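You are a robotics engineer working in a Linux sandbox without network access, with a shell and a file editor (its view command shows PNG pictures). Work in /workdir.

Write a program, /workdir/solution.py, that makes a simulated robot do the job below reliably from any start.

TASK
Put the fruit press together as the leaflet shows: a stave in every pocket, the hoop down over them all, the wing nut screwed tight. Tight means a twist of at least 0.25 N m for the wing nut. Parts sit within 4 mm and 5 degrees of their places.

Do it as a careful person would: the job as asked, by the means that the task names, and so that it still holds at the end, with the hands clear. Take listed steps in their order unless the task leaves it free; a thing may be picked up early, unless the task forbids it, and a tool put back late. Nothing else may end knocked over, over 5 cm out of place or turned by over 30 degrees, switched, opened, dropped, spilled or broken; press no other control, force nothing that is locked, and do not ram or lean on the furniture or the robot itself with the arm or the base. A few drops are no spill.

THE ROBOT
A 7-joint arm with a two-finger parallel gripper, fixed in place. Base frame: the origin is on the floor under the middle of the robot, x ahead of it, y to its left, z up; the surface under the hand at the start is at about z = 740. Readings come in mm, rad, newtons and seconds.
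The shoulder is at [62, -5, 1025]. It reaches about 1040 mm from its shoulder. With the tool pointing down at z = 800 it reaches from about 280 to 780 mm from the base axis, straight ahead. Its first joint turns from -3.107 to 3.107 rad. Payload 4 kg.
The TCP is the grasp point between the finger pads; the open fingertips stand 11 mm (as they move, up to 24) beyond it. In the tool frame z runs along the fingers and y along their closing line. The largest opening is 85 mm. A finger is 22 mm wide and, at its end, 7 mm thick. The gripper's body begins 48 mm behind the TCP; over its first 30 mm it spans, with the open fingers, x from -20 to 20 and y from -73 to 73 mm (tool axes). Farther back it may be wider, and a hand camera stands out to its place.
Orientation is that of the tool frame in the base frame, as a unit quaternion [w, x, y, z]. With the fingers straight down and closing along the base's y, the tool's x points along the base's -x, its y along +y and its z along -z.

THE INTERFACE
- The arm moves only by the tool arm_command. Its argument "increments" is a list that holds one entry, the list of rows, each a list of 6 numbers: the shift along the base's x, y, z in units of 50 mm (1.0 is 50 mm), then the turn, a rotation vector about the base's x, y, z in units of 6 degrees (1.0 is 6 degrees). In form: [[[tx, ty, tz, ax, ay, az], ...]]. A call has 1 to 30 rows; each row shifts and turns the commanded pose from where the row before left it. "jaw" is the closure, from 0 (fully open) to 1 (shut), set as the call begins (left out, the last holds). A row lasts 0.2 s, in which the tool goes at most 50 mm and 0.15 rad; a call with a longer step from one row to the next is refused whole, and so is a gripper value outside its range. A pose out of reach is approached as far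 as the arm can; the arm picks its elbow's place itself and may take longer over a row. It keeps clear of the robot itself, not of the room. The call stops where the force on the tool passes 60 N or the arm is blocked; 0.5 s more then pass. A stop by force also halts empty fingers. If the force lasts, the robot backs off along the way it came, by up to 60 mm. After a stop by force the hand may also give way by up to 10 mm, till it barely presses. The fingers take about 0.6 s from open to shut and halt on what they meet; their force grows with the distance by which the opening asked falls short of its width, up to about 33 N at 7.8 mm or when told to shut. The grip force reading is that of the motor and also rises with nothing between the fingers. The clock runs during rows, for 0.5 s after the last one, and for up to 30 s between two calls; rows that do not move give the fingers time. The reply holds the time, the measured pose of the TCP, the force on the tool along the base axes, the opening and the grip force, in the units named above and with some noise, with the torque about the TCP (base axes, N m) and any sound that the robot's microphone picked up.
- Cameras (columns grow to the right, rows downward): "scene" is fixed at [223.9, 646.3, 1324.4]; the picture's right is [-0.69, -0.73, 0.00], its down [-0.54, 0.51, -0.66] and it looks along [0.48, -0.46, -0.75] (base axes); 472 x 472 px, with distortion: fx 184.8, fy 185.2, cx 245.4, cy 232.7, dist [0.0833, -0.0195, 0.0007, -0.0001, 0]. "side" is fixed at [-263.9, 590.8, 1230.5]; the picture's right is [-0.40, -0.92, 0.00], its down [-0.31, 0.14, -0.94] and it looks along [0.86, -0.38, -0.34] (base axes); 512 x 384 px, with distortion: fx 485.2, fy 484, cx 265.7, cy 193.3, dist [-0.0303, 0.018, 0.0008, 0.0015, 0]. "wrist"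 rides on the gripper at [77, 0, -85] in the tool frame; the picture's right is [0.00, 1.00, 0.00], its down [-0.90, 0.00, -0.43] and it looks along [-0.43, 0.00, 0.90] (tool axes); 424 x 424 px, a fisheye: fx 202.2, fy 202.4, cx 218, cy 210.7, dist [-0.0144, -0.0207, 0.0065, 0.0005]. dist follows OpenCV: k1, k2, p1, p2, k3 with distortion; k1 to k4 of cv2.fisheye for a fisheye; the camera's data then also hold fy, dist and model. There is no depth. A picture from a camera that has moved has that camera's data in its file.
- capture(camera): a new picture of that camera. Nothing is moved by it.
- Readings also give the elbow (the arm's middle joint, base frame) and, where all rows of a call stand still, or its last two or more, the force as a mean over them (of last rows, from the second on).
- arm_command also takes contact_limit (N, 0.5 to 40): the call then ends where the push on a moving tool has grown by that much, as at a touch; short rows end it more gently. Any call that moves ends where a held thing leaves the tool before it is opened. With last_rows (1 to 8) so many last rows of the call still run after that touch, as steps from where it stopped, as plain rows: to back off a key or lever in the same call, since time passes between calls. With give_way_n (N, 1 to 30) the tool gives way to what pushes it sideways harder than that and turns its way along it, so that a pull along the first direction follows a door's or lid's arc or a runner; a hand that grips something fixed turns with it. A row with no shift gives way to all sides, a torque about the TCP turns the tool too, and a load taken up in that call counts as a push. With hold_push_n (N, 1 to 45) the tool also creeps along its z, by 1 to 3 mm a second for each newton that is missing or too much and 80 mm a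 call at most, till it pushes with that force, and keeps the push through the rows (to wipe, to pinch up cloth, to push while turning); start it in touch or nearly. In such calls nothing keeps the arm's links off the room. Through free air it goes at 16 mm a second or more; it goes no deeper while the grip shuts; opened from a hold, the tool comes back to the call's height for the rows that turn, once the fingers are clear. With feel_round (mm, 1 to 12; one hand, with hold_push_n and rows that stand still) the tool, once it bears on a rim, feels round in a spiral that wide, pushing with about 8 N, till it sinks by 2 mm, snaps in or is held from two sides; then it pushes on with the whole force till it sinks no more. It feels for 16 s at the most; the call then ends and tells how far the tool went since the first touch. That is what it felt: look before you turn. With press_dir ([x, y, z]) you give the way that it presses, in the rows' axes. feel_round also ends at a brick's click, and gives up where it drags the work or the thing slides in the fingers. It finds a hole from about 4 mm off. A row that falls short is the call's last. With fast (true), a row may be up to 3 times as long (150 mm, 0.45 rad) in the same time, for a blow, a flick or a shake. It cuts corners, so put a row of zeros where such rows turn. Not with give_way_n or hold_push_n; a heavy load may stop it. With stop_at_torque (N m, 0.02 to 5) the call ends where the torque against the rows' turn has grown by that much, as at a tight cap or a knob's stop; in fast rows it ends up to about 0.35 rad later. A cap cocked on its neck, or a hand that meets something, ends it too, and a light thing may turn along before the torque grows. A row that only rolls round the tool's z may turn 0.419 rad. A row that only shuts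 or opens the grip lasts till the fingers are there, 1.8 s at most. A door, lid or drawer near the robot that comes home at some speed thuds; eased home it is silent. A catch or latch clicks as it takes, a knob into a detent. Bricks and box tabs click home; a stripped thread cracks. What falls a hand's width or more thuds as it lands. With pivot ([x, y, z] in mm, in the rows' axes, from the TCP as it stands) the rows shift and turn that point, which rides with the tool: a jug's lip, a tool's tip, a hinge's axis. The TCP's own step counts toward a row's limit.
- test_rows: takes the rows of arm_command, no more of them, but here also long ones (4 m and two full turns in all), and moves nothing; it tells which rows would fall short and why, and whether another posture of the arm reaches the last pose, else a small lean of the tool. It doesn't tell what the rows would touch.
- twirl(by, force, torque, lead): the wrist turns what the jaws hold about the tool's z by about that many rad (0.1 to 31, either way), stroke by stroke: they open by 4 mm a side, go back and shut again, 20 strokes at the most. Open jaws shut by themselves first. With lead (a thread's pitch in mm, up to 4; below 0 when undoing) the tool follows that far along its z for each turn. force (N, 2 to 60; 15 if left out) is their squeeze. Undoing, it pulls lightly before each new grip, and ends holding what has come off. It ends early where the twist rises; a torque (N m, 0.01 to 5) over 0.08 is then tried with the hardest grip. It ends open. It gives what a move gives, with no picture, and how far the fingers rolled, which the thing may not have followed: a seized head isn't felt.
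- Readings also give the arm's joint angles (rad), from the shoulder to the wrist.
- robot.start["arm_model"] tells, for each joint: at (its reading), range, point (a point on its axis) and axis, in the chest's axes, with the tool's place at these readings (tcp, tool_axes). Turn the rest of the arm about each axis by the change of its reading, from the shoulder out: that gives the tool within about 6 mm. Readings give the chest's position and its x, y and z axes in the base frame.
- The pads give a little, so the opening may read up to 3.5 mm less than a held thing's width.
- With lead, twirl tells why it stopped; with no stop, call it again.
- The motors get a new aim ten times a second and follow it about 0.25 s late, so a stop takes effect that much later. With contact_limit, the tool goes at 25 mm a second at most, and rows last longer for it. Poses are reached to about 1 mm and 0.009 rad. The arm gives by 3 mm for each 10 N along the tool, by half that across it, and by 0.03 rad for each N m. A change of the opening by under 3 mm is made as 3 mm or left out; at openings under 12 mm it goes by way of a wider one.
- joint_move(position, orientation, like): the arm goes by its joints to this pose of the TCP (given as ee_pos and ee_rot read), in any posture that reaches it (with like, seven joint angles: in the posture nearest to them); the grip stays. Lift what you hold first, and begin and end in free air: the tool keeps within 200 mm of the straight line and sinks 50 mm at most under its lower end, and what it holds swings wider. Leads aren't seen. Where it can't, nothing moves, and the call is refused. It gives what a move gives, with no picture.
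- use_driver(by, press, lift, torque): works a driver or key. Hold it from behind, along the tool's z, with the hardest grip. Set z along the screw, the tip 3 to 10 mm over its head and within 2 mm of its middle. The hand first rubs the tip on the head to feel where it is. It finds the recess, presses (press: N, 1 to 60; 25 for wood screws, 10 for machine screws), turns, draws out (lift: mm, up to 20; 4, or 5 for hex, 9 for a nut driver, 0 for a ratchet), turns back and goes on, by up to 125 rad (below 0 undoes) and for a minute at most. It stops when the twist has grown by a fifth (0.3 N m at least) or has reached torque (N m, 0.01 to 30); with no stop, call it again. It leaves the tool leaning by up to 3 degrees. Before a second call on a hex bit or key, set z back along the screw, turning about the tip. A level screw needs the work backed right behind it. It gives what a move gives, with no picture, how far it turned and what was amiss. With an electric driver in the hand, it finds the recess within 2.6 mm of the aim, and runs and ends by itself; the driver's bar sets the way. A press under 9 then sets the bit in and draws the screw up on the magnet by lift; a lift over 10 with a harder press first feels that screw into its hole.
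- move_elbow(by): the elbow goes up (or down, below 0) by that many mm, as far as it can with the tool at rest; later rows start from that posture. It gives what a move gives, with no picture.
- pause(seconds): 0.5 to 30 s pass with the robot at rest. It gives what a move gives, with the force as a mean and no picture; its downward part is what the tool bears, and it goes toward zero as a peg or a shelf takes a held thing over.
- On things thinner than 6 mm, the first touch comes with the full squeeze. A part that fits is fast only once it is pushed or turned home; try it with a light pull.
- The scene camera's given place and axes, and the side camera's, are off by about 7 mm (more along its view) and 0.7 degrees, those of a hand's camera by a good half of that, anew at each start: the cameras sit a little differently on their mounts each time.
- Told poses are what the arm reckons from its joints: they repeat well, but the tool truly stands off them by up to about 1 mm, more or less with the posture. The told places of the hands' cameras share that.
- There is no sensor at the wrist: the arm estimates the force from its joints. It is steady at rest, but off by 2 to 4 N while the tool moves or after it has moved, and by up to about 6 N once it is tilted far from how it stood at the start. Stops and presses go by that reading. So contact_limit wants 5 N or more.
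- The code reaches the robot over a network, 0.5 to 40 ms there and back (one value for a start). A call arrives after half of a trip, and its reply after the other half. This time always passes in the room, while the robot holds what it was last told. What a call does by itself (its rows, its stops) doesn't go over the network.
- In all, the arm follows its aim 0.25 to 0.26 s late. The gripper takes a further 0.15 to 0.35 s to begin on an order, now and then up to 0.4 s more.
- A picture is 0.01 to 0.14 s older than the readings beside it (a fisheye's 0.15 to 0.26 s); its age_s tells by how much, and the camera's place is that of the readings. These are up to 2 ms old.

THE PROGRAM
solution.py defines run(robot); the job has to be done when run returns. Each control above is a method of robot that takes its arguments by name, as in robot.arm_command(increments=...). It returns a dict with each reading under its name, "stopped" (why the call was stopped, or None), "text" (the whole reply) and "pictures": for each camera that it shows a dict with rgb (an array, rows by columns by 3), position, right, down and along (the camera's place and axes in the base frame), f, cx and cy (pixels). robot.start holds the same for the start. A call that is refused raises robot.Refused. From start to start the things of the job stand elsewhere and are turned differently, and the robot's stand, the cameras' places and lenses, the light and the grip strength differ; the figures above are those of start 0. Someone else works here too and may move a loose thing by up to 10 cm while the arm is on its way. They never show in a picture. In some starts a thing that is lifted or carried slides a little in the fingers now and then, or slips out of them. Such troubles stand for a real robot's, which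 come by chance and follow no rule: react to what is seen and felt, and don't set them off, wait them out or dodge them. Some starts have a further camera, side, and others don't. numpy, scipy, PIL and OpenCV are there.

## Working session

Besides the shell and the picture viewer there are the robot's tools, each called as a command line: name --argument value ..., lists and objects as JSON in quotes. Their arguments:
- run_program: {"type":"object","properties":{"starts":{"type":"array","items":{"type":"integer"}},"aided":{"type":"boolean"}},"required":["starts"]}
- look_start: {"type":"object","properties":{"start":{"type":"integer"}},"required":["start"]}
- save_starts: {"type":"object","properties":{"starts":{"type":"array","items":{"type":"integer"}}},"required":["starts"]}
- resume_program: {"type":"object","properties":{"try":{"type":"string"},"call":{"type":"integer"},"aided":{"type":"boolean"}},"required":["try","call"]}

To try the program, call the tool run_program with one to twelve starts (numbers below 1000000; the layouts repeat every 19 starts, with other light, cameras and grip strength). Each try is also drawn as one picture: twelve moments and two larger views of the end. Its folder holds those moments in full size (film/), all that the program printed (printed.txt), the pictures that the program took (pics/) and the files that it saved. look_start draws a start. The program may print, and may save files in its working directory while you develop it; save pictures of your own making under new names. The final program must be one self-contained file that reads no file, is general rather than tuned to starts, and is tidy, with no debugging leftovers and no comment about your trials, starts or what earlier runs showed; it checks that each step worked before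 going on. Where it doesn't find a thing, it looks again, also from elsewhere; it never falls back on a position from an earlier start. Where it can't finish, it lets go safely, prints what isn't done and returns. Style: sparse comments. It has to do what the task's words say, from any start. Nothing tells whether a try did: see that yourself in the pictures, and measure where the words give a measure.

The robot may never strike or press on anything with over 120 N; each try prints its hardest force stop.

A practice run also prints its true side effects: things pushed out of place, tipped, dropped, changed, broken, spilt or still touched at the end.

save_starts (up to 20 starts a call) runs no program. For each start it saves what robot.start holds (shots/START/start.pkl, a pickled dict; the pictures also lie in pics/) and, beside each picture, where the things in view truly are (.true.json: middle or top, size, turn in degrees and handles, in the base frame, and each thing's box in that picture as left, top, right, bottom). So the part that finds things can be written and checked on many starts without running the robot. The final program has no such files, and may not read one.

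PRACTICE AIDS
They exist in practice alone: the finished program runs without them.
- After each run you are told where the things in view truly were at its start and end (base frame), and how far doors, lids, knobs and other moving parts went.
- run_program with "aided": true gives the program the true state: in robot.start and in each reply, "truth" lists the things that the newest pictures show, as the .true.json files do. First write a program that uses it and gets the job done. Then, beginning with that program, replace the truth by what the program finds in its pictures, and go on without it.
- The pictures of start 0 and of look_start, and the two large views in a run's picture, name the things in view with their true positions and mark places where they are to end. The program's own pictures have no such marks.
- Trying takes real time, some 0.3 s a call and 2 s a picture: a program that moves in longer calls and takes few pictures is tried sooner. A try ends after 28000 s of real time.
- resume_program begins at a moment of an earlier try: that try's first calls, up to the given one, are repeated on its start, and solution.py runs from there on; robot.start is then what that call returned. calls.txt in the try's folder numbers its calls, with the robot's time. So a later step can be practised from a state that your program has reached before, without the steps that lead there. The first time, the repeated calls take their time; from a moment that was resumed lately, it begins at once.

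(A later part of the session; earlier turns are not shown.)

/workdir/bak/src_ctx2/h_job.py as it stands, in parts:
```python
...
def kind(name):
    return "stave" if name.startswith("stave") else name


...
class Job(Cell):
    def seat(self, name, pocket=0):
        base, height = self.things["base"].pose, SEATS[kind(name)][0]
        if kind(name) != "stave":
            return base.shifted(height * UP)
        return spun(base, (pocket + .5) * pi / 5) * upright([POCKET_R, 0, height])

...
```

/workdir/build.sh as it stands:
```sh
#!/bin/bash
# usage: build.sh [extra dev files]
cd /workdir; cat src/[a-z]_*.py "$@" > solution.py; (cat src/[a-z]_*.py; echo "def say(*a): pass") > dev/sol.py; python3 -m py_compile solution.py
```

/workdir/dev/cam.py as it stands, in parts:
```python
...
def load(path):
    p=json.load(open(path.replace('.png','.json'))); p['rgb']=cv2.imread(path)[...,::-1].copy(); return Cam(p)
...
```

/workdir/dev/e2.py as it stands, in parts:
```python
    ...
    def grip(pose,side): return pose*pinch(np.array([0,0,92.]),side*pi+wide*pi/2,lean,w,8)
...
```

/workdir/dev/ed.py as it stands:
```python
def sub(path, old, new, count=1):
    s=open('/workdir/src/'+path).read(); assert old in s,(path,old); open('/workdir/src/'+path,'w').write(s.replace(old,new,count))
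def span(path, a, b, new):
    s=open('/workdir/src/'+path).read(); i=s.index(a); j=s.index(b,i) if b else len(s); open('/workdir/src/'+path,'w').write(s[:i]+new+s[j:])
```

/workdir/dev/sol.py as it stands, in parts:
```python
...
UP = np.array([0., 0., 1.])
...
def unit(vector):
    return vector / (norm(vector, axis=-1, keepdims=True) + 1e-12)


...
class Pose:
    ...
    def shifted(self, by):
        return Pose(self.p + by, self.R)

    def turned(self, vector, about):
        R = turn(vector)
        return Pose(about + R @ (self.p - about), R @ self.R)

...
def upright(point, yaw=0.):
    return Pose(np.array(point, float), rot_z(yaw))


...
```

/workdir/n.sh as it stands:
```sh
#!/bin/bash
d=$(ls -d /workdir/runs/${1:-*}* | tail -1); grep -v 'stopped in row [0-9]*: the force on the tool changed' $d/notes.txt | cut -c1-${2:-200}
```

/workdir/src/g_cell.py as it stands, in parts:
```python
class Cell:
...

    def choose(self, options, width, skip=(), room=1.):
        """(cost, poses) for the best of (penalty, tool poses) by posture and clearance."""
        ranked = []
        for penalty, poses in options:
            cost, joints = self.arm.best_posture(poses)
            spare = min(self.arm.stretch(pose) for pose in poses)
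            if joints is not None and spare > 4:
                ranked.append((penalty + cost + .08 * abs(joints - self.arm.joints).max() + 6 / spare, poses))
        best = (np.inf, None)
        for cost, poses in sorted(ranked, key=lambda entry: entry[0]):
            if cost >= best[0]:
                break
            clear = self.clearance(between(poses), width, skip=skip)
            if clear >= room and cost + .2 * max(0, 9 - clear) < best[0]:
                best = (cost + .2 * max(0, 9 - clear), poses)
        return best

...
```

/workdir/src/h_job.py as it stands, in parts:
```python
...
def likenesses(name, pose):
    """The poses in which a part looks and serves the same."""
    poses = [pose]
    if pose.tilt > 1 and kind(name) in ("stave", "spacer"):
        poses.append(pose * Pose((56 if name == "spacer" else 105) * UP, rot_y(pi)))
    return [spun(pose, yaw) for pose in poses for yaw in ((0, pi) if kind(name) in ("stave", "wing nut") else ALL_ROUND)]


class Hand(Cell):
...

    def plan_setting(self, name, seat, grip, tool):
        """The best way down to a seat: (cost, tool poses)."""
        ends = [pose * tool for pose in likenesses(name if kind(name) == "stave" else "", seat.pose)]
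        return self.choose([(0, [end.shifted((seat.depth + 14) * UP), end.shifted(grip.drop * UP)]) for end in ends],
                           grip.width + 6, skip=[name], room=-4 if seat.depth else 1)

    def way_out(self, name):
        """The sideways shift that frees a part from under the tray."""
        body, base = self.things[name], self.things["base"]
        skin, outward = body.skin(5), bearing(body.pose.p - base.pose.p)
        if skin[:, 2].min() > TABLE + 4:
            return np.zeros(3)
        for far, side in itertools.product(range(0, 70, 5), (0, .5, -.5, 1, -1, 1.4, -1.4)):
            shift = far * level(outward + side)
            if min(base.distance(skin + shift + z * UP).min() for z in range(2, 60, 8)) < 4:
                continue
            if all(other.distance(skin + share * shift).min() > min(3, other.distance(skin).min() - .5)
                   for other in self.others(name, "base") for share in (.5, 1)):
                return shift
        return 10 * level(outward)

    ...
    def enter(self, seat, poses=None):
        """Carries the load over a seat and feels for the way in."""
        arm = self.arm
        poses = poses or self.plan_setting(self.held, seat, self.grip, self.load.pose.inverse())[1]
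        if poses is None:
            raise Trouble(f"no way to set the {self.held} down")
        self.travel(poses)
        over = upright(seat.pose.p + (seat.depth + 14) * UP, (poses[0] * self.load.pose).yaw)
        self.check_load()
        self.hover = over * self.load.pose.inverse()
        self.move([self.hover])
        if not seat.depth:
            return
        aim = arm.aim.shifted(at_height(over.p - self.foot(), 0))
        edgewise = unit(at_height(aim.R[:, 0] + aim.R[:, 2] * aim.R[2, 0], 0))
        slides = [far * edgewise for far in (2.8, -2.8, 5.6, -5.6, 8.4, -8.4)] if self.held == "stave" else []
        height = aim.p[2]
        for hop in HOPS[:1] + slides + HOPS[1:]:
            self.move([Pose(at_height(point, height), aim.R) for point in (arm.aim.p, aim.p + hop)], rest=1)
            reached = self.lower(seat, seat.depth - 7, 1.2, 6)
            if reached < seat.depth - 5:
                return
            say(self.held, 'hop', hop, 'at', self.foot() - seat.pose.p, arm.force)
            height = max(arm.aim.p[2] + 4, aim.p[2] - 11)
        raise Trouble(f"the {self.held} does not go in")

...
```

```bash
cd /workdir && cp -r src bak/src_ctx3 && ./p.sh <<'E'
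from ed import *
sub('g_cell.py','def choose(self, options, width, skip=(), room=1.):','def choose(self, options, width, skip=(), room=1., wish=9.):')
sub('g_cell.py','''            if clear >= room and cost + .2 * max(0, 9 - clear) < best[0]:
                best = (cost + .2 * max(0, 9 - clear), poses)
''','''            cost += .2 * max(0, wish - clear)
            if clear >= room and cost < best[0]:
                best = (cost, poses)
''')
span('h_job.py','    def plan_setting','    def way_out','''    def plan_setting(self, name, seat, grip, tool):
        """The best way down to a seat: (cost, tool poses). A stave may lean as far as its pocket lets it."""
        stave, foot = kind(name) == "stave", seat.pose.p
        axis = unit(np.cross(foot - self.arm.shoulder, UP))
        options = [(20 * tilt, [end.shifted((seat.depth + 14) * UP), end.shifted(grip.drop * UP)])
                   for pose in likenesses(name if stave else "", seat.pose) for tilt in (0, .045)[:1 + stave]
                   for end in [pose.turned(tilt * axis, foot) * tool]]
        room, wish = (-4, 0) if seat.depth else (1, 9)
        return self.choose(options, grip.width + 6, [name], room, wish)

''')
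sub('h_job.py','over = upright(seat.pose.p + (seat.depth + 14) * UP, (poses[0] * self.load.pose).yaw)','over = Pose(seat.pose.p + (seat.depth + 14) * UP, (poses[0] * self.load.pose).R)')
E
./build.sh dev/spy.py dev/record.py; cd dev; (python3 t4.py 0 1 2 3 4 > /tmp/a.txt &  python3 t4.py 5 6 7 8 9 > /tmp/b.txt; wait); cat /tmp/a.txt /tmp/b.txt
```

```text
0 {'strainer': 0.4, 'press plate': 0.4, 'spacer': 1.1, 'washer': 0.5, 'hoop': 0.9, 'wing nut': 0.4, 'holder': 0.4} staves 10 0.57 26
   str24/39 pre48/33 sta10/0 sta10/0 sta10/0 sta10/0 sta10/0 sta10/0 sta10/0 sta10/0 sta10/0 sta10/0 hoo18/40 spa42/30 was31/0 wing nut:ASIDE(True)
1 {'strainer': 0.7, 'press plate': 0.3, 'spacer': 0.4, 'washer': 0.5, 'hoop': 1.7, 'wing nut': 0.4, 'holder': 0.6} staves 10 0.77 26
   str24/39 pre48/33 sta10/0 sta10/0 sta10/0 sta10/0 sta10/0 sta10/0 sta10/0 sta10/0 sta10/0 sta10/0 hoo18/50 spa42/0 was31/15 win30/0
2 {'strainer': 1.2, 'press plate': 0.8, 'spacer': 0.6, 'washer': 0.4, 'hoop': 0.5, 'wing nut': 1.2, 'holder': 0.1} staves 10 0.75 24
   str24/39 pre48/33 sta10/0 sta10/0 sta10/0 sta10/0 sta10/0 sta10/0 sta10/0 sta10/0 sta10/0 sta10/0 hoo18/30 spa42/0 was31/0 win30/0
3 {'strainer': 1.7, 'press plate': 1.7, 'spacer': 1.8, 'washer': 1.0, 'hoop': 0.7, 'wing nut': 0.5, 'holder': 0.4} staves 10 0.69 24
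   str24/39 pre48/33 sta10/0 sta10/0 sta10/0 sta10/0 sta10/0 sta10/0 sta10/0 sta10/0 sta10/0 sta10/0 hoo18/40 spa42/0 was31/30 win30/0
4 {'strainer': 0.9, 'press plate': 0.9, 'spacer': 0.4, 'washer': 1.0, 'hoop': 0.2, 'wing nut': 0.4, 'holder': 0.3} staves 10 0.59 24
   str24/39 pre48/33 sta10/0 sta10/0 sta10/0 sta10/0 sta10/0 sta10/0 sta10/0 sta10/0 sta10/0 sta10/0 hoo18/30 spa42/0 was31/0 win30/0
5 {'strainer': 1.7, 'press plate': 0.6, 'spacer': 0.5, 'washer': 1.0, 'hoop': 2.1, 'wing nut': 0.7, 'holder': 0.8} staves 10 0.66 26
   str24/39 pre48/33 sta10/0 sta10/0 sta10/0 sta10/0 sta10/0 sta10/0 sta10/0 sta10/0 sta10/0 sta10/0 hoo18/30 spa42/0 was31/0 win30/0
6 {'strainer': 1.3, 'press plate': 0.4, 'spacer': 0.4, 'washer': 0.6, 'hoop': 0.6, 'wing nut': 0.4, 'holder': 0.8} staves 10 0.65 24
   str24/39 pre48/33 sta10/0 sta10/22 sta10/22 sta10/0 sta10/0 sta10/0 sta10/0 sta10/0 sta10/0 sta10/0 hoo18/30 spa42/0 was31/0 win30/0
7 {'strainer': 0.7, 'press plate': 0.7, 'spacer': 0.4, 'washer': 0.3, 'hoop': 0.6, 'wing nut': 0.5, 'holder': 0.8} staves 10 0.67 25
   str24/39 pre48/33 sta10/0 sta10/0 sta10/0 sta10/0 sta10/0 sta10/0 sta10/0 sta10/0 sta10/0 sta10/0 hoo18/30 spa42/15 was31/0 win30/0
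8 {'strainer': 1.1, 'press plate': 0.4, 'spacer': 0.6, 'washer': 0.4, 'hoop': 0.9, 'wing nut': 1.2, 'holder': 0.4} staves 10 0.64 26
   str24/39 pre48/33 sta10/0 sta10/0 sta10/0 sta10/0 sta10/0 sta10/0 sta10/0 sta10/0 sta10/0 sta10/0 hoo18/30 spa42/0 was31/0 win30/0
9 {'strainer': 1.4, 'press plate': 0.5, 'spacer': 0.6, 'washer': 0.6, 'hoop': 1.4, 'wing nut': 0.7, 'holder': 0.0} staves 10 0.68 24
   str24/39 pre48/33 sta10/22 sta10/0 sta10/0 sta10/0 sta10/0 sta10/0 sta10/0 sta10/0 sta10/0 sta10/0 hoo18/30 spa42/15 was31/20[5s] win30/0
```

run_program --starts '[0,1,2,3,4,6]' --aided true

```text
start 0: the program ran to its end; ended at 1201 s after 685 calls; force stops 0; side effects: none; picture: runs/014_start0/film.png
truly, at the start (base frame, mm): oak stave middle [274.0, 397.0, 800.0], turned -37.0 degrees; oak stave middle [309.0, 370.0, 800.0], turned -37.0 degrees; oak stave middle [344.0, 344.0, 800.0], turned -37.0 degrees; oak stave middle [379.0, 318.0, 800.0], turned -37.0 degrees; oak stave middle [415.0, 291.0, 800.0], turned -37.0 degrees; oak stave middle [309.0, 445.0, 800.0], turned -37.0 degrees; oak stave middle [345.0, 418.0, 800.0], turned -37.0 degrees; oak stave middle [380.0, 392.0, 800.0], turned -37.0 degrees; oak stave middle [415.0, 366.0, 800.0], turned -37.0 degrees; oak stave middle [450.0, 339.0, 800.0], turned -37.0 degrees; strainer disc middle [464.0, 144.0, 748.0], turned 41.0 degrees; press plate middle [756.0, 0.0, 757.0], turned -144.0 degrees; spacer block middle [887.0, 217.0, 768.0], turned -61.0 degrees; thrust washer middle [575.0, 11.0, 745.0], turned 153.0 degrees; top hoop middle [979.0, 59.0, 748.0], turned -15.0 degrees; wing nut middle [675.0, 127.0, 753.0], turned -147.0 degrees
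truly, at the end (base frame, mm): oak stave middle [610.0, 189.0, 823.0], turned -27.0 degrees; oak stave middle [585.0, 214.0, 823.0], turned -63.0 degrees; oak stave middle [579.0, 250.0, 823.0], turned -99.0 degrees; oak stave middle [596.0, 282.0, 823.0], turned 45.0 degrees; oak stave middle [646.0, 184.0, 823.0], turned 9.0 degrees; oak stave middle [662.0, 293.0, 823.0], turned -27.0 degrees; oak stave middle [628.0, 298.0, 823.0], turned -171.0 degrees; oak stave middle [677.0, 200.0, 823.0], turned 45.0 degrees; oak stave middle [693.0, 231.0, 823.0], turned -99.0 degrees; oak stave middle [688.0, 267.0, 823.0], turned -63.0 degrees; strainer disc middle [636.0, 241.0, 800.0], turned -6.0 degrees; press plate middle [637.0, 241.0, 825.0], turned -123.0 degrees; spacer block middle [637.0, 241.0, 870.0], turned -77.0 degrees; thrust washer middle [637.0, 241.0, 903.0], turned -162.0 degrees; top hoop middle [636.0, 241.0, 870.0], turned 76.0 degrees; wing nut middle [636.0, 241.0, 929.0], turned 163.0 degrees
spacer: the spacer is not where it was
wing nut: the wing nut is not in its place
wing nut: the wing nut is not to be found
wing nut: the wing nut is not to be found
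wing nut: the wing nut is not to be found
wing nut: the wing nut is not to be found
wing nut: the wing nut is not to be found
wing nut: the wing nut is not to be found
Stopped: the wing nut could not be mounted. Not done: wing nut.
calls 685 real 869 s cpu 87 s

start 1: the program ran to its end; ended at 1294 s after 737 calls; force stops 0; side effects: none; picture: runs/014_start1/film.png
truly, at the start (base frame, mm): oak stave middle [460.0, 499.0, 800.0], turned -72.0 degrees; oak stave middle [474.0, 457.0, 800.0], turned -72.0 degrees; oak stave middle [487.0, 415.0, 800.0], turned -72.0 degrees; oak stave middle [501.0, 373.0, 800.0], turned -72.0 degrees; oak stave middle [514.0, 331.0, 800.0], turned -72.0 degrees; oak stave middle [517.0, 517.0, 800.0], turned -72.0 degrees; oak stave middle [531.0, 475.0, 800.0], turned -72.0 degrees; oak stave middle [544.0, 433.0, 800.0], turned -72.0 degrees; oak stave middle [558.0, 392.0, 800.0], turned -72.0 degrees; oak stave middle [571.0, 350.0, 800.0], turned -72.0 degrees; strainer disc middle [581.0, -10.0, 748.0], turned 130.0 degrees; press plate middle [809.0, -50.0, 757.0], turned -42.0 degrees; spacer block middle [530.0, 97.0, 768.0], turned -172.0 degrees; thrust washer middle [766.0, 138.0, 745.0], turned 79.0 degrees; top hoop middle [1009.0, 99.0, 748.0], turned 120.0 degrees; wing nut middle [429.0, 279.0, 753.0], turned 134.0 degrees
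truly, at the end (base frame, mm): oak stave middle [677.0, 200.0, 823.0], turned 45.0 degrees; oak stave middle [595.0, 282.0, 823.0], turned -135.0 degrees; oak stave middle [610.0, 189.0, 823.0], turned -27.0 degrees; oak stave middle [579.0, 249.0, 823.0], turned -99.0 degrees; oak stave middle [584.0, 215.0, 823.0], turned -63.0 degrees; oak stave middle [688.0, 267.0, 823.0], turned -63.0 degrees; oak stave middle [693.0, 232.0, 823.0], turned -99.0 degrees; oak stave middle [663.0, 292.0, 823.0], turned -27.0 degrees; oak stave middle [627.0, 298.0, 823.0], turned -171.0 degrees; oak stave middle [646.0, 183.0, 823.0], turned 9.0 degrees; strainer disc middle [637.0, 241.0, 800.0], turned 126.0 degrees; press plate middle [637.0, 240.0, 825.0], turned 5.0 degrees; spacer block middle [636.0, 241.0, 870.0], turned 149.0 degrees; thrust washer middle [637.0, 241.0, 903.0], turned 91.0 degrees; top hoop middle [636.0, 241.0, 870.0], turned 177.0 degrees; wing nut middle [636.0, 241.0, 928.0], turned 16.0 degrees
strainer: the strainer is not in the fingers
hoop: the arm stopped: stopped in row 5: the held thing left the tool; the commanded pose is now the measured one
wing nut: the wing nut is not in its place
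wing nut: the wing nut is not to be found
wing nut: the wing nut is not to be found
wing nut: the wing nut is not to be found
wing nut: the wing nut is not to be found
wing nut: the wing nut is not to be found
wing nut: the wing nut is not to be found
wing nut: the wing nut is not to be found
Stopped: the wing nut could not be mounted. Not done: wing nut.
calls 737 real 914 s cpu 98 s

start 2: the program ran to its end; ended at 1742 s after 827 calls; force stops 0; side effects: none; picture: runs/014_start2/film.png
truly, at the start (base frame, mm): oak stave middle [181.0, 512.0, 800.0], turned -65.0 degrees; oak stave middle [200.0, 472.0, 800.0], turned -65.0 degrees; oak stave middle [218.0, 433.0, 800.0], turned -65.0 degrees; oak stave middle [237.0, 393.0, 800.0], turned -65.0 degrees; oak stave middle [256.0, 353.0, 800.0], turned -65.0 degrees; oak stave middle [235.0, 538.0, 800.0], turned -65.0 degrees; oak stave middle [254.0, 498.0, 800.0], turned -65.0 degrees; oak stave middle [273.0, 458.0, 800.0], turned -65.0 degrees; oak stave middle [291.0, 418.0, 800.0], turned -65.0 degrees; oak stave middle [310.0, 379.0, 800.0], turned -65.0 degrees; strainer disc middle [522.0, 156.0, 748.0], turned -155.0 degrees; press plate middle [654.0, -94.0, 757.0], turned 18.0 degrees; spacer block middle [363.0, 280.0, 768.0], turned 106.0 degrees; thrust washer middle [646.0, 319.0, 745.0], turned -29.0 degrees; top hoop middle [822.0, 40.0, 748.0], turned 119.0 degrees; wing nut middle [345.0, 598.0, 753.0], turned 66.0 degrees
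truly, at the end (base frame, mm): oak stave middle [552.0, 303.0, 823.0], turned -99.0 degrees; oak stave middle [536.0, 270.0, 823.0], turned -135.0 degrees; oak stave middle [504.0, 254.0, 823.0], turned -171.0 degrees; oak stave middle [469.0, 259.0, 823.0], turned -27.0 degrees; oak stave middle [443.0, 285.0, 823.0], turned -63.0 degrees; oak stave middle [547.0, 338.0, 823.0], turned -63.0 degrees; oak stave middle [521.0, 363.0, 823.0], turned -27.0 degrees; oak stave middle [485.0, 369.0, 823.0], turned -171.0 degrees; oak stave middle [454.0, 352.0, 823.0], turned -135.0 degrees; oak stave middle [438.0, 321.0, 823.0], turned -99.0 degrees; strainer disc middle [495.0, 311.0, 800.0], turned -152.0 degrees; press plate middle [495.0, 312.0, 825.0], turned -31.0 degrees; spacer block middle [496.0, 311.0, 870.0], turned 0.0 degrees; thrust washer middle [494.0, 312.0, 903.0], turned -143.0 degrees; top hoop middle [495.0, 311.0, 870.0], turned -135.0 degrees; wing nut middle [495.0, 311.0, 927.0], turned -88.0 degrees
wing nut: the wing nut is not in its place
wing nut: the wing nut is not to be found
wing nut: the wing nut is not to be found
wing nut: the wing nut is not to be found
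wing nut: the wing nut is not to be found
wing nut: the wing nut is not to be found
wing nut: the wing nut is not to be found
wing nut: the wing nut is not to be found
Stopped: the wing nut could not be mounted. Not done: wing nut.
calls 827 real 1972 s cpu 91 s

start 3: the program ran to its end; ended at 1333 s after 696 calls; force stops 0; side effects: none; picture: runs/014_start3/film.png
truly, at the start (base frame, mm): oak stave middle [401.0, 468.0, 800.0], turned -56.0 degrees; oak stave middle [426.0, 431.0, 800.0], turned -56.0 degrees; oak stave middle [450.0, 395.0, 800.0], turned -56.0 degrees; oak stave middle [475.0, 359.0, 800.0], turned -56.0 degrees; oak stave middle [500.0, 322.0, 800.0], turned -56.0 degrees; oak stave middle [450.0, 502.0, 800.0], turned -56.0 degrees; oak stave middle [475.0, 465.0, 800.0], turned -56.0 degrees; oak stave middle [500.0, 429.0, 800.0], turned -56.0 degrees; oak stave middle [525.0, 393.0, 800.0], turned -56.0 degrees; oak stave middle [550.0, 356.0, 800.0], turned -56.0 degrees; strainer disc middle [727.0, 56.0, 748.0], turned -51.0 degrees; press plate middle [831.0, -49.0, 757.0], turned -17.0 degrees; spacer block middle [642.0, -51.0, 768.0], turned -173.0 degrees; thrust washer middle [577.0, 119.0, 745.0], turned 110.0 degrees; top hoop middle [973.0, 81.0, 748.0], turned -175.0 degrees; wing nut middle [417.0, 250.0, 753.0], turned 152.0 degrees
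truly, at the end (base frame, mm): oak stave middle [645.0, 184.0, 823.0], turned -171.0 degrees; oak stave middle [595.0, 281.0, 823.0], turned -135.0 degrees; oak stave middle [610.0, 189.0, 823.0], turned -27.0 degrees; oak stave middle [579.0, 250.0, 823.0], turned -99.0 degrees; oak stave middle [585.0, 214.0, 823.0], turned -63.0 degrees; oak stave middle [688.0, 268.0, 823.0], turned -63.0 degrees; oak stave middle [694.0, 232.0, 823.0], turned -99.0 degrees; oak stave middle [663.0, 292.0, 823.0], turned -27.0 degrees; oak stave middle [677.0, 200.0, 823.0], turned 45.0 degrees; oak stave middle [627.0, 298.0, 823.0], turned -171.0 degrees; strainer disc middle [636.0, 240.0, 800.0], turned -48.0 degrees; press plate middle [636.0, 242.0, 825.0], turned -62.0 degrees; spacer block middle [636.0, 242.0, 870.0], turned 104.0 degrees; thrust washer middle [636.0, 241.0, 903.0], turned 38.0 degrees; top hoop middle [637.0, 240.0, 870.0], turned -95.0 degrees; wing nut middle [636.0, 241.0, 921.0], turned -172.0 degrees
wing nut: the arm stopped: the held thing left the tool; the commanded pose is now the measured one
wing nut: the wing nut is not to be found
wing nut: the arm stopped: it fell short
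wing nut: the wing nut is not to be found
wing nut: the wing nut is not to be found
wing nut: the wing nut is not to be found
wing nut: the wing nut is not to be found
Stopped: the wing nut could not be mounted. Not done: wing nut.
calls 696 real 1428 s cpu 85 s

start 4: the program ran to its end; ended at 913 s after 447 calls; force stops 0; side effects: none; picture: runs/014_start4/film.png
truly, at the start (base frame, mm): oak stave middle [284.0, 467.0, 800.0], turned -8.0 degrees; oak stave middle [327.0, 460.0, 800.0], turned -8.0 degrees; oak stave middle [371.0, 454.0, 800.0], turned -8.0 degrees; oak stave middle [414.0, 448.0, 800.0], turned -8.0 degrees; oak stave middle [458.0, 441.0, 800.0], turned -8.0 degrees; oak stave middle [293.0, 526.0, 800.0], turned -8.0 degrees; oak stave middle [336.0, 520.0, 800.0], turned -8.0 degrees; oak stave middle [380.0, 513.0, 800.0], turned -8.0 degrees; oak stave middle [423.0, 507.0, 800.0], turned -8.0 degrees; oak stave middle [467.0, 500.0, 800.0], turned -8.0 degrees; strainer disc middle [548.0, 84.0, 748.0], turned -122.0 degrees; press plate middle [714.0, -101.0, 757.0], turned 137.0 degrees; spacer block middle [413.0, 198.0, 768.0], turned 147.0 degrees; thrust washer middle [443.0, 142.0, 745.0], turned -35.0 degrees; top hoop middle [770.0, 103.0, 748.0], turned -24.0 degrees; wing nut middle [305.0, 285.0, 753.0], turned 170.0 degrees
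truly, at the end (base frame, mm): oak stave middle [443.0, 285.0, 823.0], turned -63.0 degrees; oak stave middle [469.0, 260.0, 823.0], turned -27.0 degrees; oak stave middle [438.0, 321.0, 823.0], turned -99.0 degrees; oak stave middle [504.0, 254.0, 823.0], turned 9.0 degrees; oak stave middle [486.0, 368.0, 823.0], turned 9.0 degrees; oak stave middle [454.0, 352.0, 823.0], turned 45.0 degrees; oak stave middle [535.0, 270.0, 823.0], turned 45.0 degrees; oak stave middle [552.0, 302.0, 823.0], turned -99.0 degrees; oak stave middle [521.0, 363.0, 823.0], turned -27.0 degrees; oak stave middle [547.0, 337.0, 823.0], turned -63.0 degrees; strainer disc middle [496.0, 312.0, 800.0], turned -106.0 degrees; press plate middle [495.0, 312.0, 825.0], turned -175.0 degrees; spacer block middle [496.0, 312.0, 870.0], turned 126.0 degrees; thrust washer middle [496.0, 311.0, 903.0], turned -65.0 degrees; top hoop middle [494.0, 311.0, 870.0], turned -28.0 degrees; wing nut middle [495.0, 311.0, 925.0], turned 27.0 degrees
The press is put together.
calls 447 real 743 s cpu 40 s

start 6: the program ran to its end; ended at 1207 s after 687 calls; force stops 0; side effects: none; picture: runs/014_start6/film.png
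truly, at the start (base frame, mm): oak stave middle [328.0, 487.0, 800.0], turned -24.0 degrees; oak stave middle [368.0, 468.0, 800.0], turned -24.0 degrees; oak stave middle [408.0, 450.0, 800.0], turned -24.0 degrees; oak stave middle [448.0, 432.0, 800.0], turned -24.0 degrees; oak stave middle [488.0, 414.0, 800.0], turned -24.0 degrees; oak stave middle [353.0, 541.0, 800.0], turned -24.0 degrees; oak stave middle [393.0, 523.0, 800.0], turned -24.0 degrees; oak stave middle [433.0, 505.0, 800.0], turned -24.0 degrees; oak stave middle [473.0, 487.0, 800.0], turned -24.0 degrees; oak stave middle [513.0, 468.0, 800.0], turned -24.0 degrees; strainer disc middle [655.0, 92.0, 748.0], turned 134.0 degrees; press plate middle [771.0, -30.0, 757.0], turned 23.0 degrees; spacer block middle [713.0, 197.0, 768.0], turned -11.0 degrees; thrust washer middle [497.0, 291.0, 745.0], turned -154.0 degrees; top hoop middle [883.0, 116.0, 748.0], turned 3.0 degrees; wing nut middle [320.0, 355.0, 753.0], turned 169.0 degrees
truly, at the end (base frame, mm): oak stave middle [584.0, 285.0, 823.0], turned -63.0 degrees; oak stave middle [610.0, 260.0, 823.0], turned -27.0 degrees; oak stave middle [579.0, 321.0, 823.0], turned -99.0 degrees; oak stave middle [645.0, 254.0, 823.0], turned 9.0 degrees; oak stave middle [595.0, 352.0, 823.0], turned 45.0 degrees; oak stave middle [677.0, 271.0, 823.0], turned 45.0 degrees; oak stave middle [627.0, 369.0, 823.0], turned -171.0 degrees; oak stave middle [693.0, 302.0, 823.0], turned 81.0 degrees; oak stave middle [662.0, 363.0, 823.0], turned -27.0 degrees; oak stave middle [688.0, 338.0, 823.0], turned -63.0 degrees; strainer disc middle [637.0, 311.0, 800.0], turned 130.0 degrees; press plate middle [637.0, 310.0, 825.0], turned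 57.0 degrees; spacer block middle [637.0, 311.0, 870.0], turned 11.0 degrees; thrust washer middle [636.0, 311.0, 903.0], turned -149.0 degrees; top hoop middle [637.0, 311.0, 870.0], turned 0.0 degrees; wing nut middle [636.0, 311.0, 929.0], turned -12.0 degrees
wing nut: the wing nut is not in its place
wing nut: the wing nut is not to be found
wing nut: the wing nut is not to be found
wing nut: the wing nut is not to be found
wing nut: the wing nut is not to be found
wing nut: the wing nut is not to be found
wing nut: the wing nut is not to be found
wing nut: the wing nut is not to be found
Stopped: the wing nut could not be mounted. Not done: wing nut.
calls 687 real 880 s cpu 97 s
```

```bash
cd /workdir && ./n.sh 014_start0 170 | grep -v cand | grep -v "stave in slot [0-9]* 0" | head -150
```

```text
[30] strainer seen [ 0.64 -0.83  0.  ] 0.62 grip 24 39.0 TRUE(tool) [-0.72 -0.71  0.58] tilt 0
[36]    lifted TRUE(tool) [-1.15  0.28  0.52] tilt 0
[40] strainer in hand [(array([-2.21,  0.08,  2.82]), 0.0, 0.72), (array([-1.91,  0.09,  2.61]), 0.4, 0.73)] TRUE(tool) [-0.69 -0.66  1.05] tilt 0 25.6
[43] strainer hop [0. 0. 0.] at [  0.27   0.3  129.18] [-1.1  1.3  0.6]
[47] strainer seated [  0.09   1.   112.06] [-2.3  0.   0.3]
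[49] strainer seated [-0.01  0.78  3.45] [-1.5  1.4 -0.9]
[52]    sits strainer 1 [-0.37  1.14 -0.13] 0.3 0.85 TRUE(tool) [-0.02  0.25 -0.98] tilt 0
[56] press plate seen [-0.26  0.18  0.  ] 0.72 grip 47.6 33.0 TRUE(tool) [ 0.11 -0.52 -0.08] tilt 0
[62]    lifted TRUE(tool) [ 0.18  0.19 -0.01] tilt 0
[66] press plate in hand [(array([-0.89,  0.14,  1.3 ]), 0.2, 0.54), (array([-0.3 , -0.05,  0.83]), 1.2, 0.58)] TRUE(tool) [ 0.42  0.52 -0.02] tilt 0 47.6
[71] press plate seated [0.23 0.49 0.86] [ 0.3 -0.7  0.3]
[74]    sits press plate 1 [0.36 1.54 0.08] 0.3 0.79 TRUE(tool) [ 0.49  0.85 -1.  ] tilt 0
[78] stave in slot 6 seen [0.04 1.27 0.  ] 0.71 grip 10 0.0 TRUE(tool) [-0.02  1.76  0.51] tilt 0
[84]    lifted TRUE(tool) [ 0.31 -0.16  0.4 ] tilt 0
[88] stave in hand [(array([-1.32,  0.22,  2.96]), 0.1, 0.71), (array([-1.59,  0.09,  5.  ]), 1.1, 0.77)] TRUE(tool) [-0.09 -0.23  0.1 ] tilt 0 9.9
[93] stave seated [-0.01  0.19  0.75] [ 0.4 -0.8  0.9]
[96]    sits stave in pocket 5 1 [ 0.05  0.05 -0.76] 0.6 0.87 TRUE(tool) [ 0.35 -0.16 -1.91] tilt 0
[100] stave in slot 7 seen [-0.46  0.09  0.  ] 0.79 grip 10 0.0 TRUE(tool) [-0.52 -0.15  0.5 ] tilt 0
[106]    lifted TRUE(tool) [ 0.03 -0.44  0.6 ] tilt 0
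[110] stave in hand [(array([-1.26, -0.24,  2.58]), 0.0, 0.87), (array([-1.61, -0.28,  4.56]), 1.1, 0.91)] TRUE(tool) [-0.21  0.48 -0.4 ] tilt 0 9.9
[115] stave seated [-0.13 -0.48  0.65] [-0.1 -0.2  0.9]
[118]    sits stave in pocket 4 1 [-0.06 -0.02 -0.56] 0.4 0.9 TRUE(tool) [ 0.92  0.43 -1.71] tilt 0
[123] stave in slot 10 seen [0.43 0.06 0.  ] 0.82 grip 10 0.0 TRUE(tool) [-0.65 -0.02  0.5 ] tilt 0
[129]    lifted TRUE(tool) [-1.37  0.18 -0.51] tilt 0
[133] stave in hand [(array([-6.61,  0.39,  7.63]), 0.2, 0.86), (array([-9.9 ,  0.29,  8.42]), 1.4, 0.88)] TRUE(tool) [-0.26  0.03 -0.1 ] tilt 0 9.9
[138] stave seated [ 0.76 -0.01  0.45] [ 0.5 -0.6  0.5]
[141]    sits stave in pocket 6 1 [-0.13 -0.05 -0.84] 0.7 0.63 TRUE(tool) [-0.37 -0.28 -2.  ] tilt 0
[145] stave in slot 8 seen [-0.4 -0.1  0. ] 0.75 grip 10 0.0 TRUE(tool) [-0.28 -0.13  0.5 ] tilt 0
[151]    lifted TRUE(tool) [-0.3  -0.66  0.3 ] tilt 1
[155] stave in hand [(array([-5.41, -0.12,  6.64]), 0.4, 0.72), (array([-0.16, -0.01,  4.64]), 2.3, 0.72)] TRUE(tool) [-0.31 -0.11 -0.1 ] tilt 1 9.9
[160] stave seated [ 0.49 -0.44  0.65] [ 1.  -1.   0.1]
[163]    sits stave in pocket 3 1 [-0.28  0.19 -0.19] 0.3 0.73 TRUE(tool) [-0.37  0.57 -1.34] tilt 0
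[168] stave in slot 9 seen [ 0.45 -0.04  0.  ] 0.85 grip 10 0.0 TRUE(tool) [1.13 0.23 0.5 ] tilt 0
[174]    lifted TRUE(tool) [1.36 0.44 0.5 ] tilt 0
[178] stave in hand [(array([-5.77,  0.06,  8.63]), 0.1, 0.85), (array([-8.28, -0.04,  9.31]), 1.1, 0.85)] TRUE(tool) [ 0.94 -0.07 -0.3 ] tilt 0 9.9
[183] stave seated [-0.33 -0.17  0.55] [ 0.7 -0.2  0.1]
[186]    sits stave in pocket 7 1 [ 0.   -0.03 -0.78] 0.1 0.59 TRUE(tool) [ 0.55 -0.21 -1.92] tilt 0
[190] stave in slot 1 seen [-1.01  0.31  0.  ] 0.71 grip 10 0.0 TRUE(tool) [0.16 0.36 0.5 ] tilt 0
[196]    lifted TRUE(tool) [ 0.37  0.31 -0.4 ] tilt 0
[200] stave in hand [(array([-4.52, -0.2 ,  6.53]), 0.1, 0.82), (array([-0.16, -0.28,  4.85]), 1.6, 0.87)] TRUE(tool) [ 0.57  0.21 -0.2 ] tilt 0 9.9
[205] stave seated [-0.01  0.14  0.75] [ 0.1 -0.6 -0.1]
[208]    sits stave in pocket 2 1 [ 0.06 -0.29 -1.32] 0.6 0.65 TRUE(tool) [ 0.77 -0.36 -2.47] tilt 0
[213] stave in slot 2 seen [-0.87  0.55  0.  ] 0.79 grip 10 0.0 TRUE(tool) [-0.   -0.02  0.5 ] tilt 0
[219]    lifted TRUE(tool) [-0.18 -0.06  0.4 ] tilt 0
[223] stave in hand [(array([-6.17, -0.11,  8.26]), 0.2, 0.83), (array([-6.81, -0.1 ,  8.53]), 0.4, 0.79)] TRUE(tool) [ 0.92 -0.09 -0.1 ] tilt 0 9.9
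[228] stave seated [-0.   -0.09  0.25] [ 0.5 -0.7  0.1]
[231]    sits stave in pocket 8 1 [-0.11  0.13 -1.06] 0.2 0.84 TRUE(tool) [ 0.82 -0.02 -2.21] tilt 0
[235] stave in slot 5 seen [-0.51  0.58  0.  ] 0.82 grip 10 0.0 TRUE(tool) [-0.32  0.16  0.5 ] tilt 0
[241]    lifted TRUE(tool) [-0.19 -0.06 -0.2 ] tilt 0
[245] stave in hand [(array([-0.24, -0.21, -1.83]), 0.1, 0.8), (array([-0.66, -0.28,  1.84]), 0.9, 0.81)] TRUE(tool) [-0.54  0.48 -0.2 ] tilt 0 9.9
[250] stave seated [ 0.07 -0.24  0.65] [ 0.6 -0.8 -0.2]
[253]    sits stave in pocket 1 1 [-0.05 -0.21 -0.52] 0.4 0.89 TRUE(tool) [ 0.58  0.18 -1.67] tilt 0
[257] stave in slot 3 seen [-0.69  0.3   0.  ] 0.86 grip 10 0.0 TRUE(tool) [-0.11 -0.02  0.5 ] tilt 0
[263]    lifted TRUE(tool) [-0.35  0.26 -0.3 ] tilt 0
[267] stave in hand [(array([-6.62,  0.06,  7.95]), 0.2, 0.69), (array([-8.56, -0.02,  8.54]), 1.0, 0.7)] TRUE(tool) [ 0.05 -0.19  0.1 ] tilt 0 9.9
[272] stave seated [-0.11  0.45  0.45] [ 0.3 -1.6  0.5]
[275]    sits stave in pocket 9 1 [-0.04 -0.02 -1.1 ] 0.3 0.78 TRUE(tool) [ 0.54 -0.1  -2.25] tilt 0
[279] stave in slot 4 seen [-0.91  0.65  0.  ] 0.82 grip 10 0.0 TRUE(tool) [-0.29  0.49  0.5 ] tilt 0
[285]    lifted TRUE(tool) [-0.02  0.43 -0.2 ] tilt 0
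[289] stave in hand [(array([-5.37,  0.05,  6.66]), 0.1, 0.74), (array([-2.28, -0.  ,  5.5 ]), 1.1, 0.72)] TRUE(tool) [0.07 0.02 0.4 ] tilt 0 9.9
[294] stave seated [-0.24  0.13  1.05] [ 0.2 -0.4  0.2]
[297]    sits stave in pocket 10 1 [ 0.02 -0.03 -1.05] 0.5 0.82 TRUE(tool) [ 0.13  0.22 -2.2 ] tilt 0
[302] hoop seen [0.76 1.2  0.  ] 0.7 grip 18.2 40.0 TRUE(tool) [-0.26  1.07  0.43] tilt 0
[308]    lifted TRUE(tool) [-4.31 -0.28 -0.23] tilt 0
[312] hoop in hand [(array([-2.98,  0.54, -1.26]), 0.1, 0.78), (array([-3.1 ,  0.36, -1.54]), 0.7, 0.78)] TRUE(tool) [-1.96  0.24 -2.09] tilt 0 17.6
[316] hoop seated [ 0.07  0.27 -0.3 ] [ 0.7 -1.1 -0.4]
[317] hoop centre [ 0.16 -1.26  0.  ] 0.76 TRUE(tool) [ 0.21 -0.5  -1.33] tilt 0
[320]    sits hoop 1 [-0.49  0.7   0.14] 0.4 0.75 TRUE(tool) [ 0.42 -0.01 -0.96] tilt 0
[325] spacer seen [0.57 0.17 0.  ] 0.5 grip 41.6 30.0 TRUE(tool) [ 0.17 -0.68  0.1 ] tilt 0
[325] TROUBLE spacer the spacer is not where it was
[327]    truth [('spacer block', [887.0, 217.0, 768.0], 0, -61.0)] tcp [879.5 214.7 845.2]
[340] spacer seen [0.87 0.32 0.  ] 0.52 grip 41.6 30.0 TRUE(tool) [-0.1  -0.27 -0.06] tilt 0
[346]    lifted TRUE(tool) [-0.17 -0.11 -0.08] tilt 0
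[350] spacer in hand [(array([-1.68, -0.14,  2.  ]), 0.2, 0.56), (array([-2.67, -0.12,  1.67]), 1.1, 0.56)] TRUE(tool) [-0.59 -0.2   0.36] tilt 0 40.7
[355] spacer seated [ 0.24  0.11 -1.32] [ 0.6  0.8 -0.4]
[358]    sits spacer 1 [ 0.62  0.27 -0.05] 0.1 0.92 TRUE(tool) [ 0.25 -0.17 -0.66] tilt 0
[362] washer seen [-0.23 -0.52  0.  ] 0.73 grip 31.4 0.0 TRUE(tool) [ 0.39 -0.38  0.  ] tilt 0
[368]    lifted TRUE(tool) [ 0.56 -0.03  0.3 ] tilt 0
[372] washer in hand [(array([-0.84, -0.03,  1.31]), 0.1, 0.77), (array([-0.32, -0.03,  0.81]), 1.6, 0.79)] TRUE(tool) [-0.14 -0.35 -0.3 ] tilt 0 32.1
[377] washer seated [ 0.51 -0.33  0.85] [-1.  -1.  -0.1]
[380]    sits washer 1 [-0.16  0.05 -0.54] 0.1 0.8 TRUE(tool) [ 0.8  -0.14 -1.19] tilt 0
[380] wing nut aside to wing nut [615.57   1.45 739.35]
[384] wing nut seen [ 0.1  -0.32  0.  ] 0.7 grip 12 15.0 TRUE(tool) [0.25 0.13 0.07] tilt 0
[390]    lifted TRUE(tool) [-0.16 -0.35 -0.27] tilt 0
[394] wing nut in hand [(array([-1.22,  0.05,  2.12]), 0.1, 0.75), (array([-0.8 ,  0.06,  2.05]), 1.0, 0.77)] TRUE(tool) [0.27 0.18 0.26] tilt 0 12.0
[397] wing nut seated [-0.03  0.18  0.79] [ 0.7 -1.5 -0.4]
[403] wing nut seen [-0.63 -0.46  0.  ] 0.68 grip 30 0.0 TRUE(tool) [ 0.79 -0.63 -0.65] tilt 0
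[409]    lifted TRUE(tool) [ 0.68  0.1  -0.25] tilt 0
[413] wing nut in hand [(array([-0.84,  0.01,  1.85]), 0.4, 0.73), (array([-1.01,  0.02,  1.87]), 0.9, 0.73)] TRUE(tool) [ 0.68 -0.11 -0.05] tilt 0 30.0
[418] stroke 9.5 [0.11, 0.19, 0.06] 30.0
[423] stroke 7.1 [0.03, 0.16, 0.09] 30.0
[430] stroke 2.4 [-0.09, 0.24, 0.12] 30.0
[435] stopped: stopped in row 2: the held thing left the tool; the commanded pose is now the measured one
[435] tight? 31.201455060740727 [0.0, 0.11, 0.0] stopped in row 2: the held thing left the tool; the commanded pose is now the measured one
[436] tight? 31.300860236052927 [-0.02, 0.17, -0.08] None
[437] tight? 31.300939503696213 [0.03, 0.03, -0.06] None
[438] tight? 31.6009313444697 [-0.01, -0.09, 0.01] None
[439] tight? 31.600921699284527 [-0.05, -0.11, 0.03] None
[440] tight? 31.60091259910041 [-0.03, -0.07, 0.12] None
[441] tight? 31.60090581755742 [-0.08, -0.02, 0.1] None
[442] tight? 31.600895596738837 [0.06, 0.16, -0.02] None
[446]    sits wing nut 1 [-0.49  0.11  1.71] 0.2 0.38 TRUE(tool) [ 0.31  0.1  -6.94] tilt 0
[455]    sits wing nut 3 [ 0.1  -0.36  3.48] 0.3 0.43 TRUE(tool) [-0.28  1.57 -5.03] tilt 0
[455] TROUBLE wing nut the wing nut is not in its place
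[457]    truth [] tcp [ 548.4  230.  1044.6]
[493] TROUBLE wing nut the wing nut is not to be found
[495]    truth [] tcp [ 732.1 -156.5  941.3]
[531] TROUBLE wing nut the wing nut is not to be found
[533]    truth [] tcp [435.1 491.1 994.9]
[569] TROUBLE wing nut the wing nut is not to be found
[571]    truth [] tcp [ 731.9 -156.5  941.2]
[607] TROUBLE wing nut the wing nut is not to be found
[609]    truth [] tcp [434.9 491.3 995. ]
[645] TROUBLE wing nut the wing nut is not to be found
[647]    truth [] tcp [ 732.3 -156.4  941.4]
[683] TROUBLE wing nut the wing nut is not to be found
[685]    truth [] tcp [434.7 491.  995. ]
[685] FAILED the wing nut could not be mounted
```

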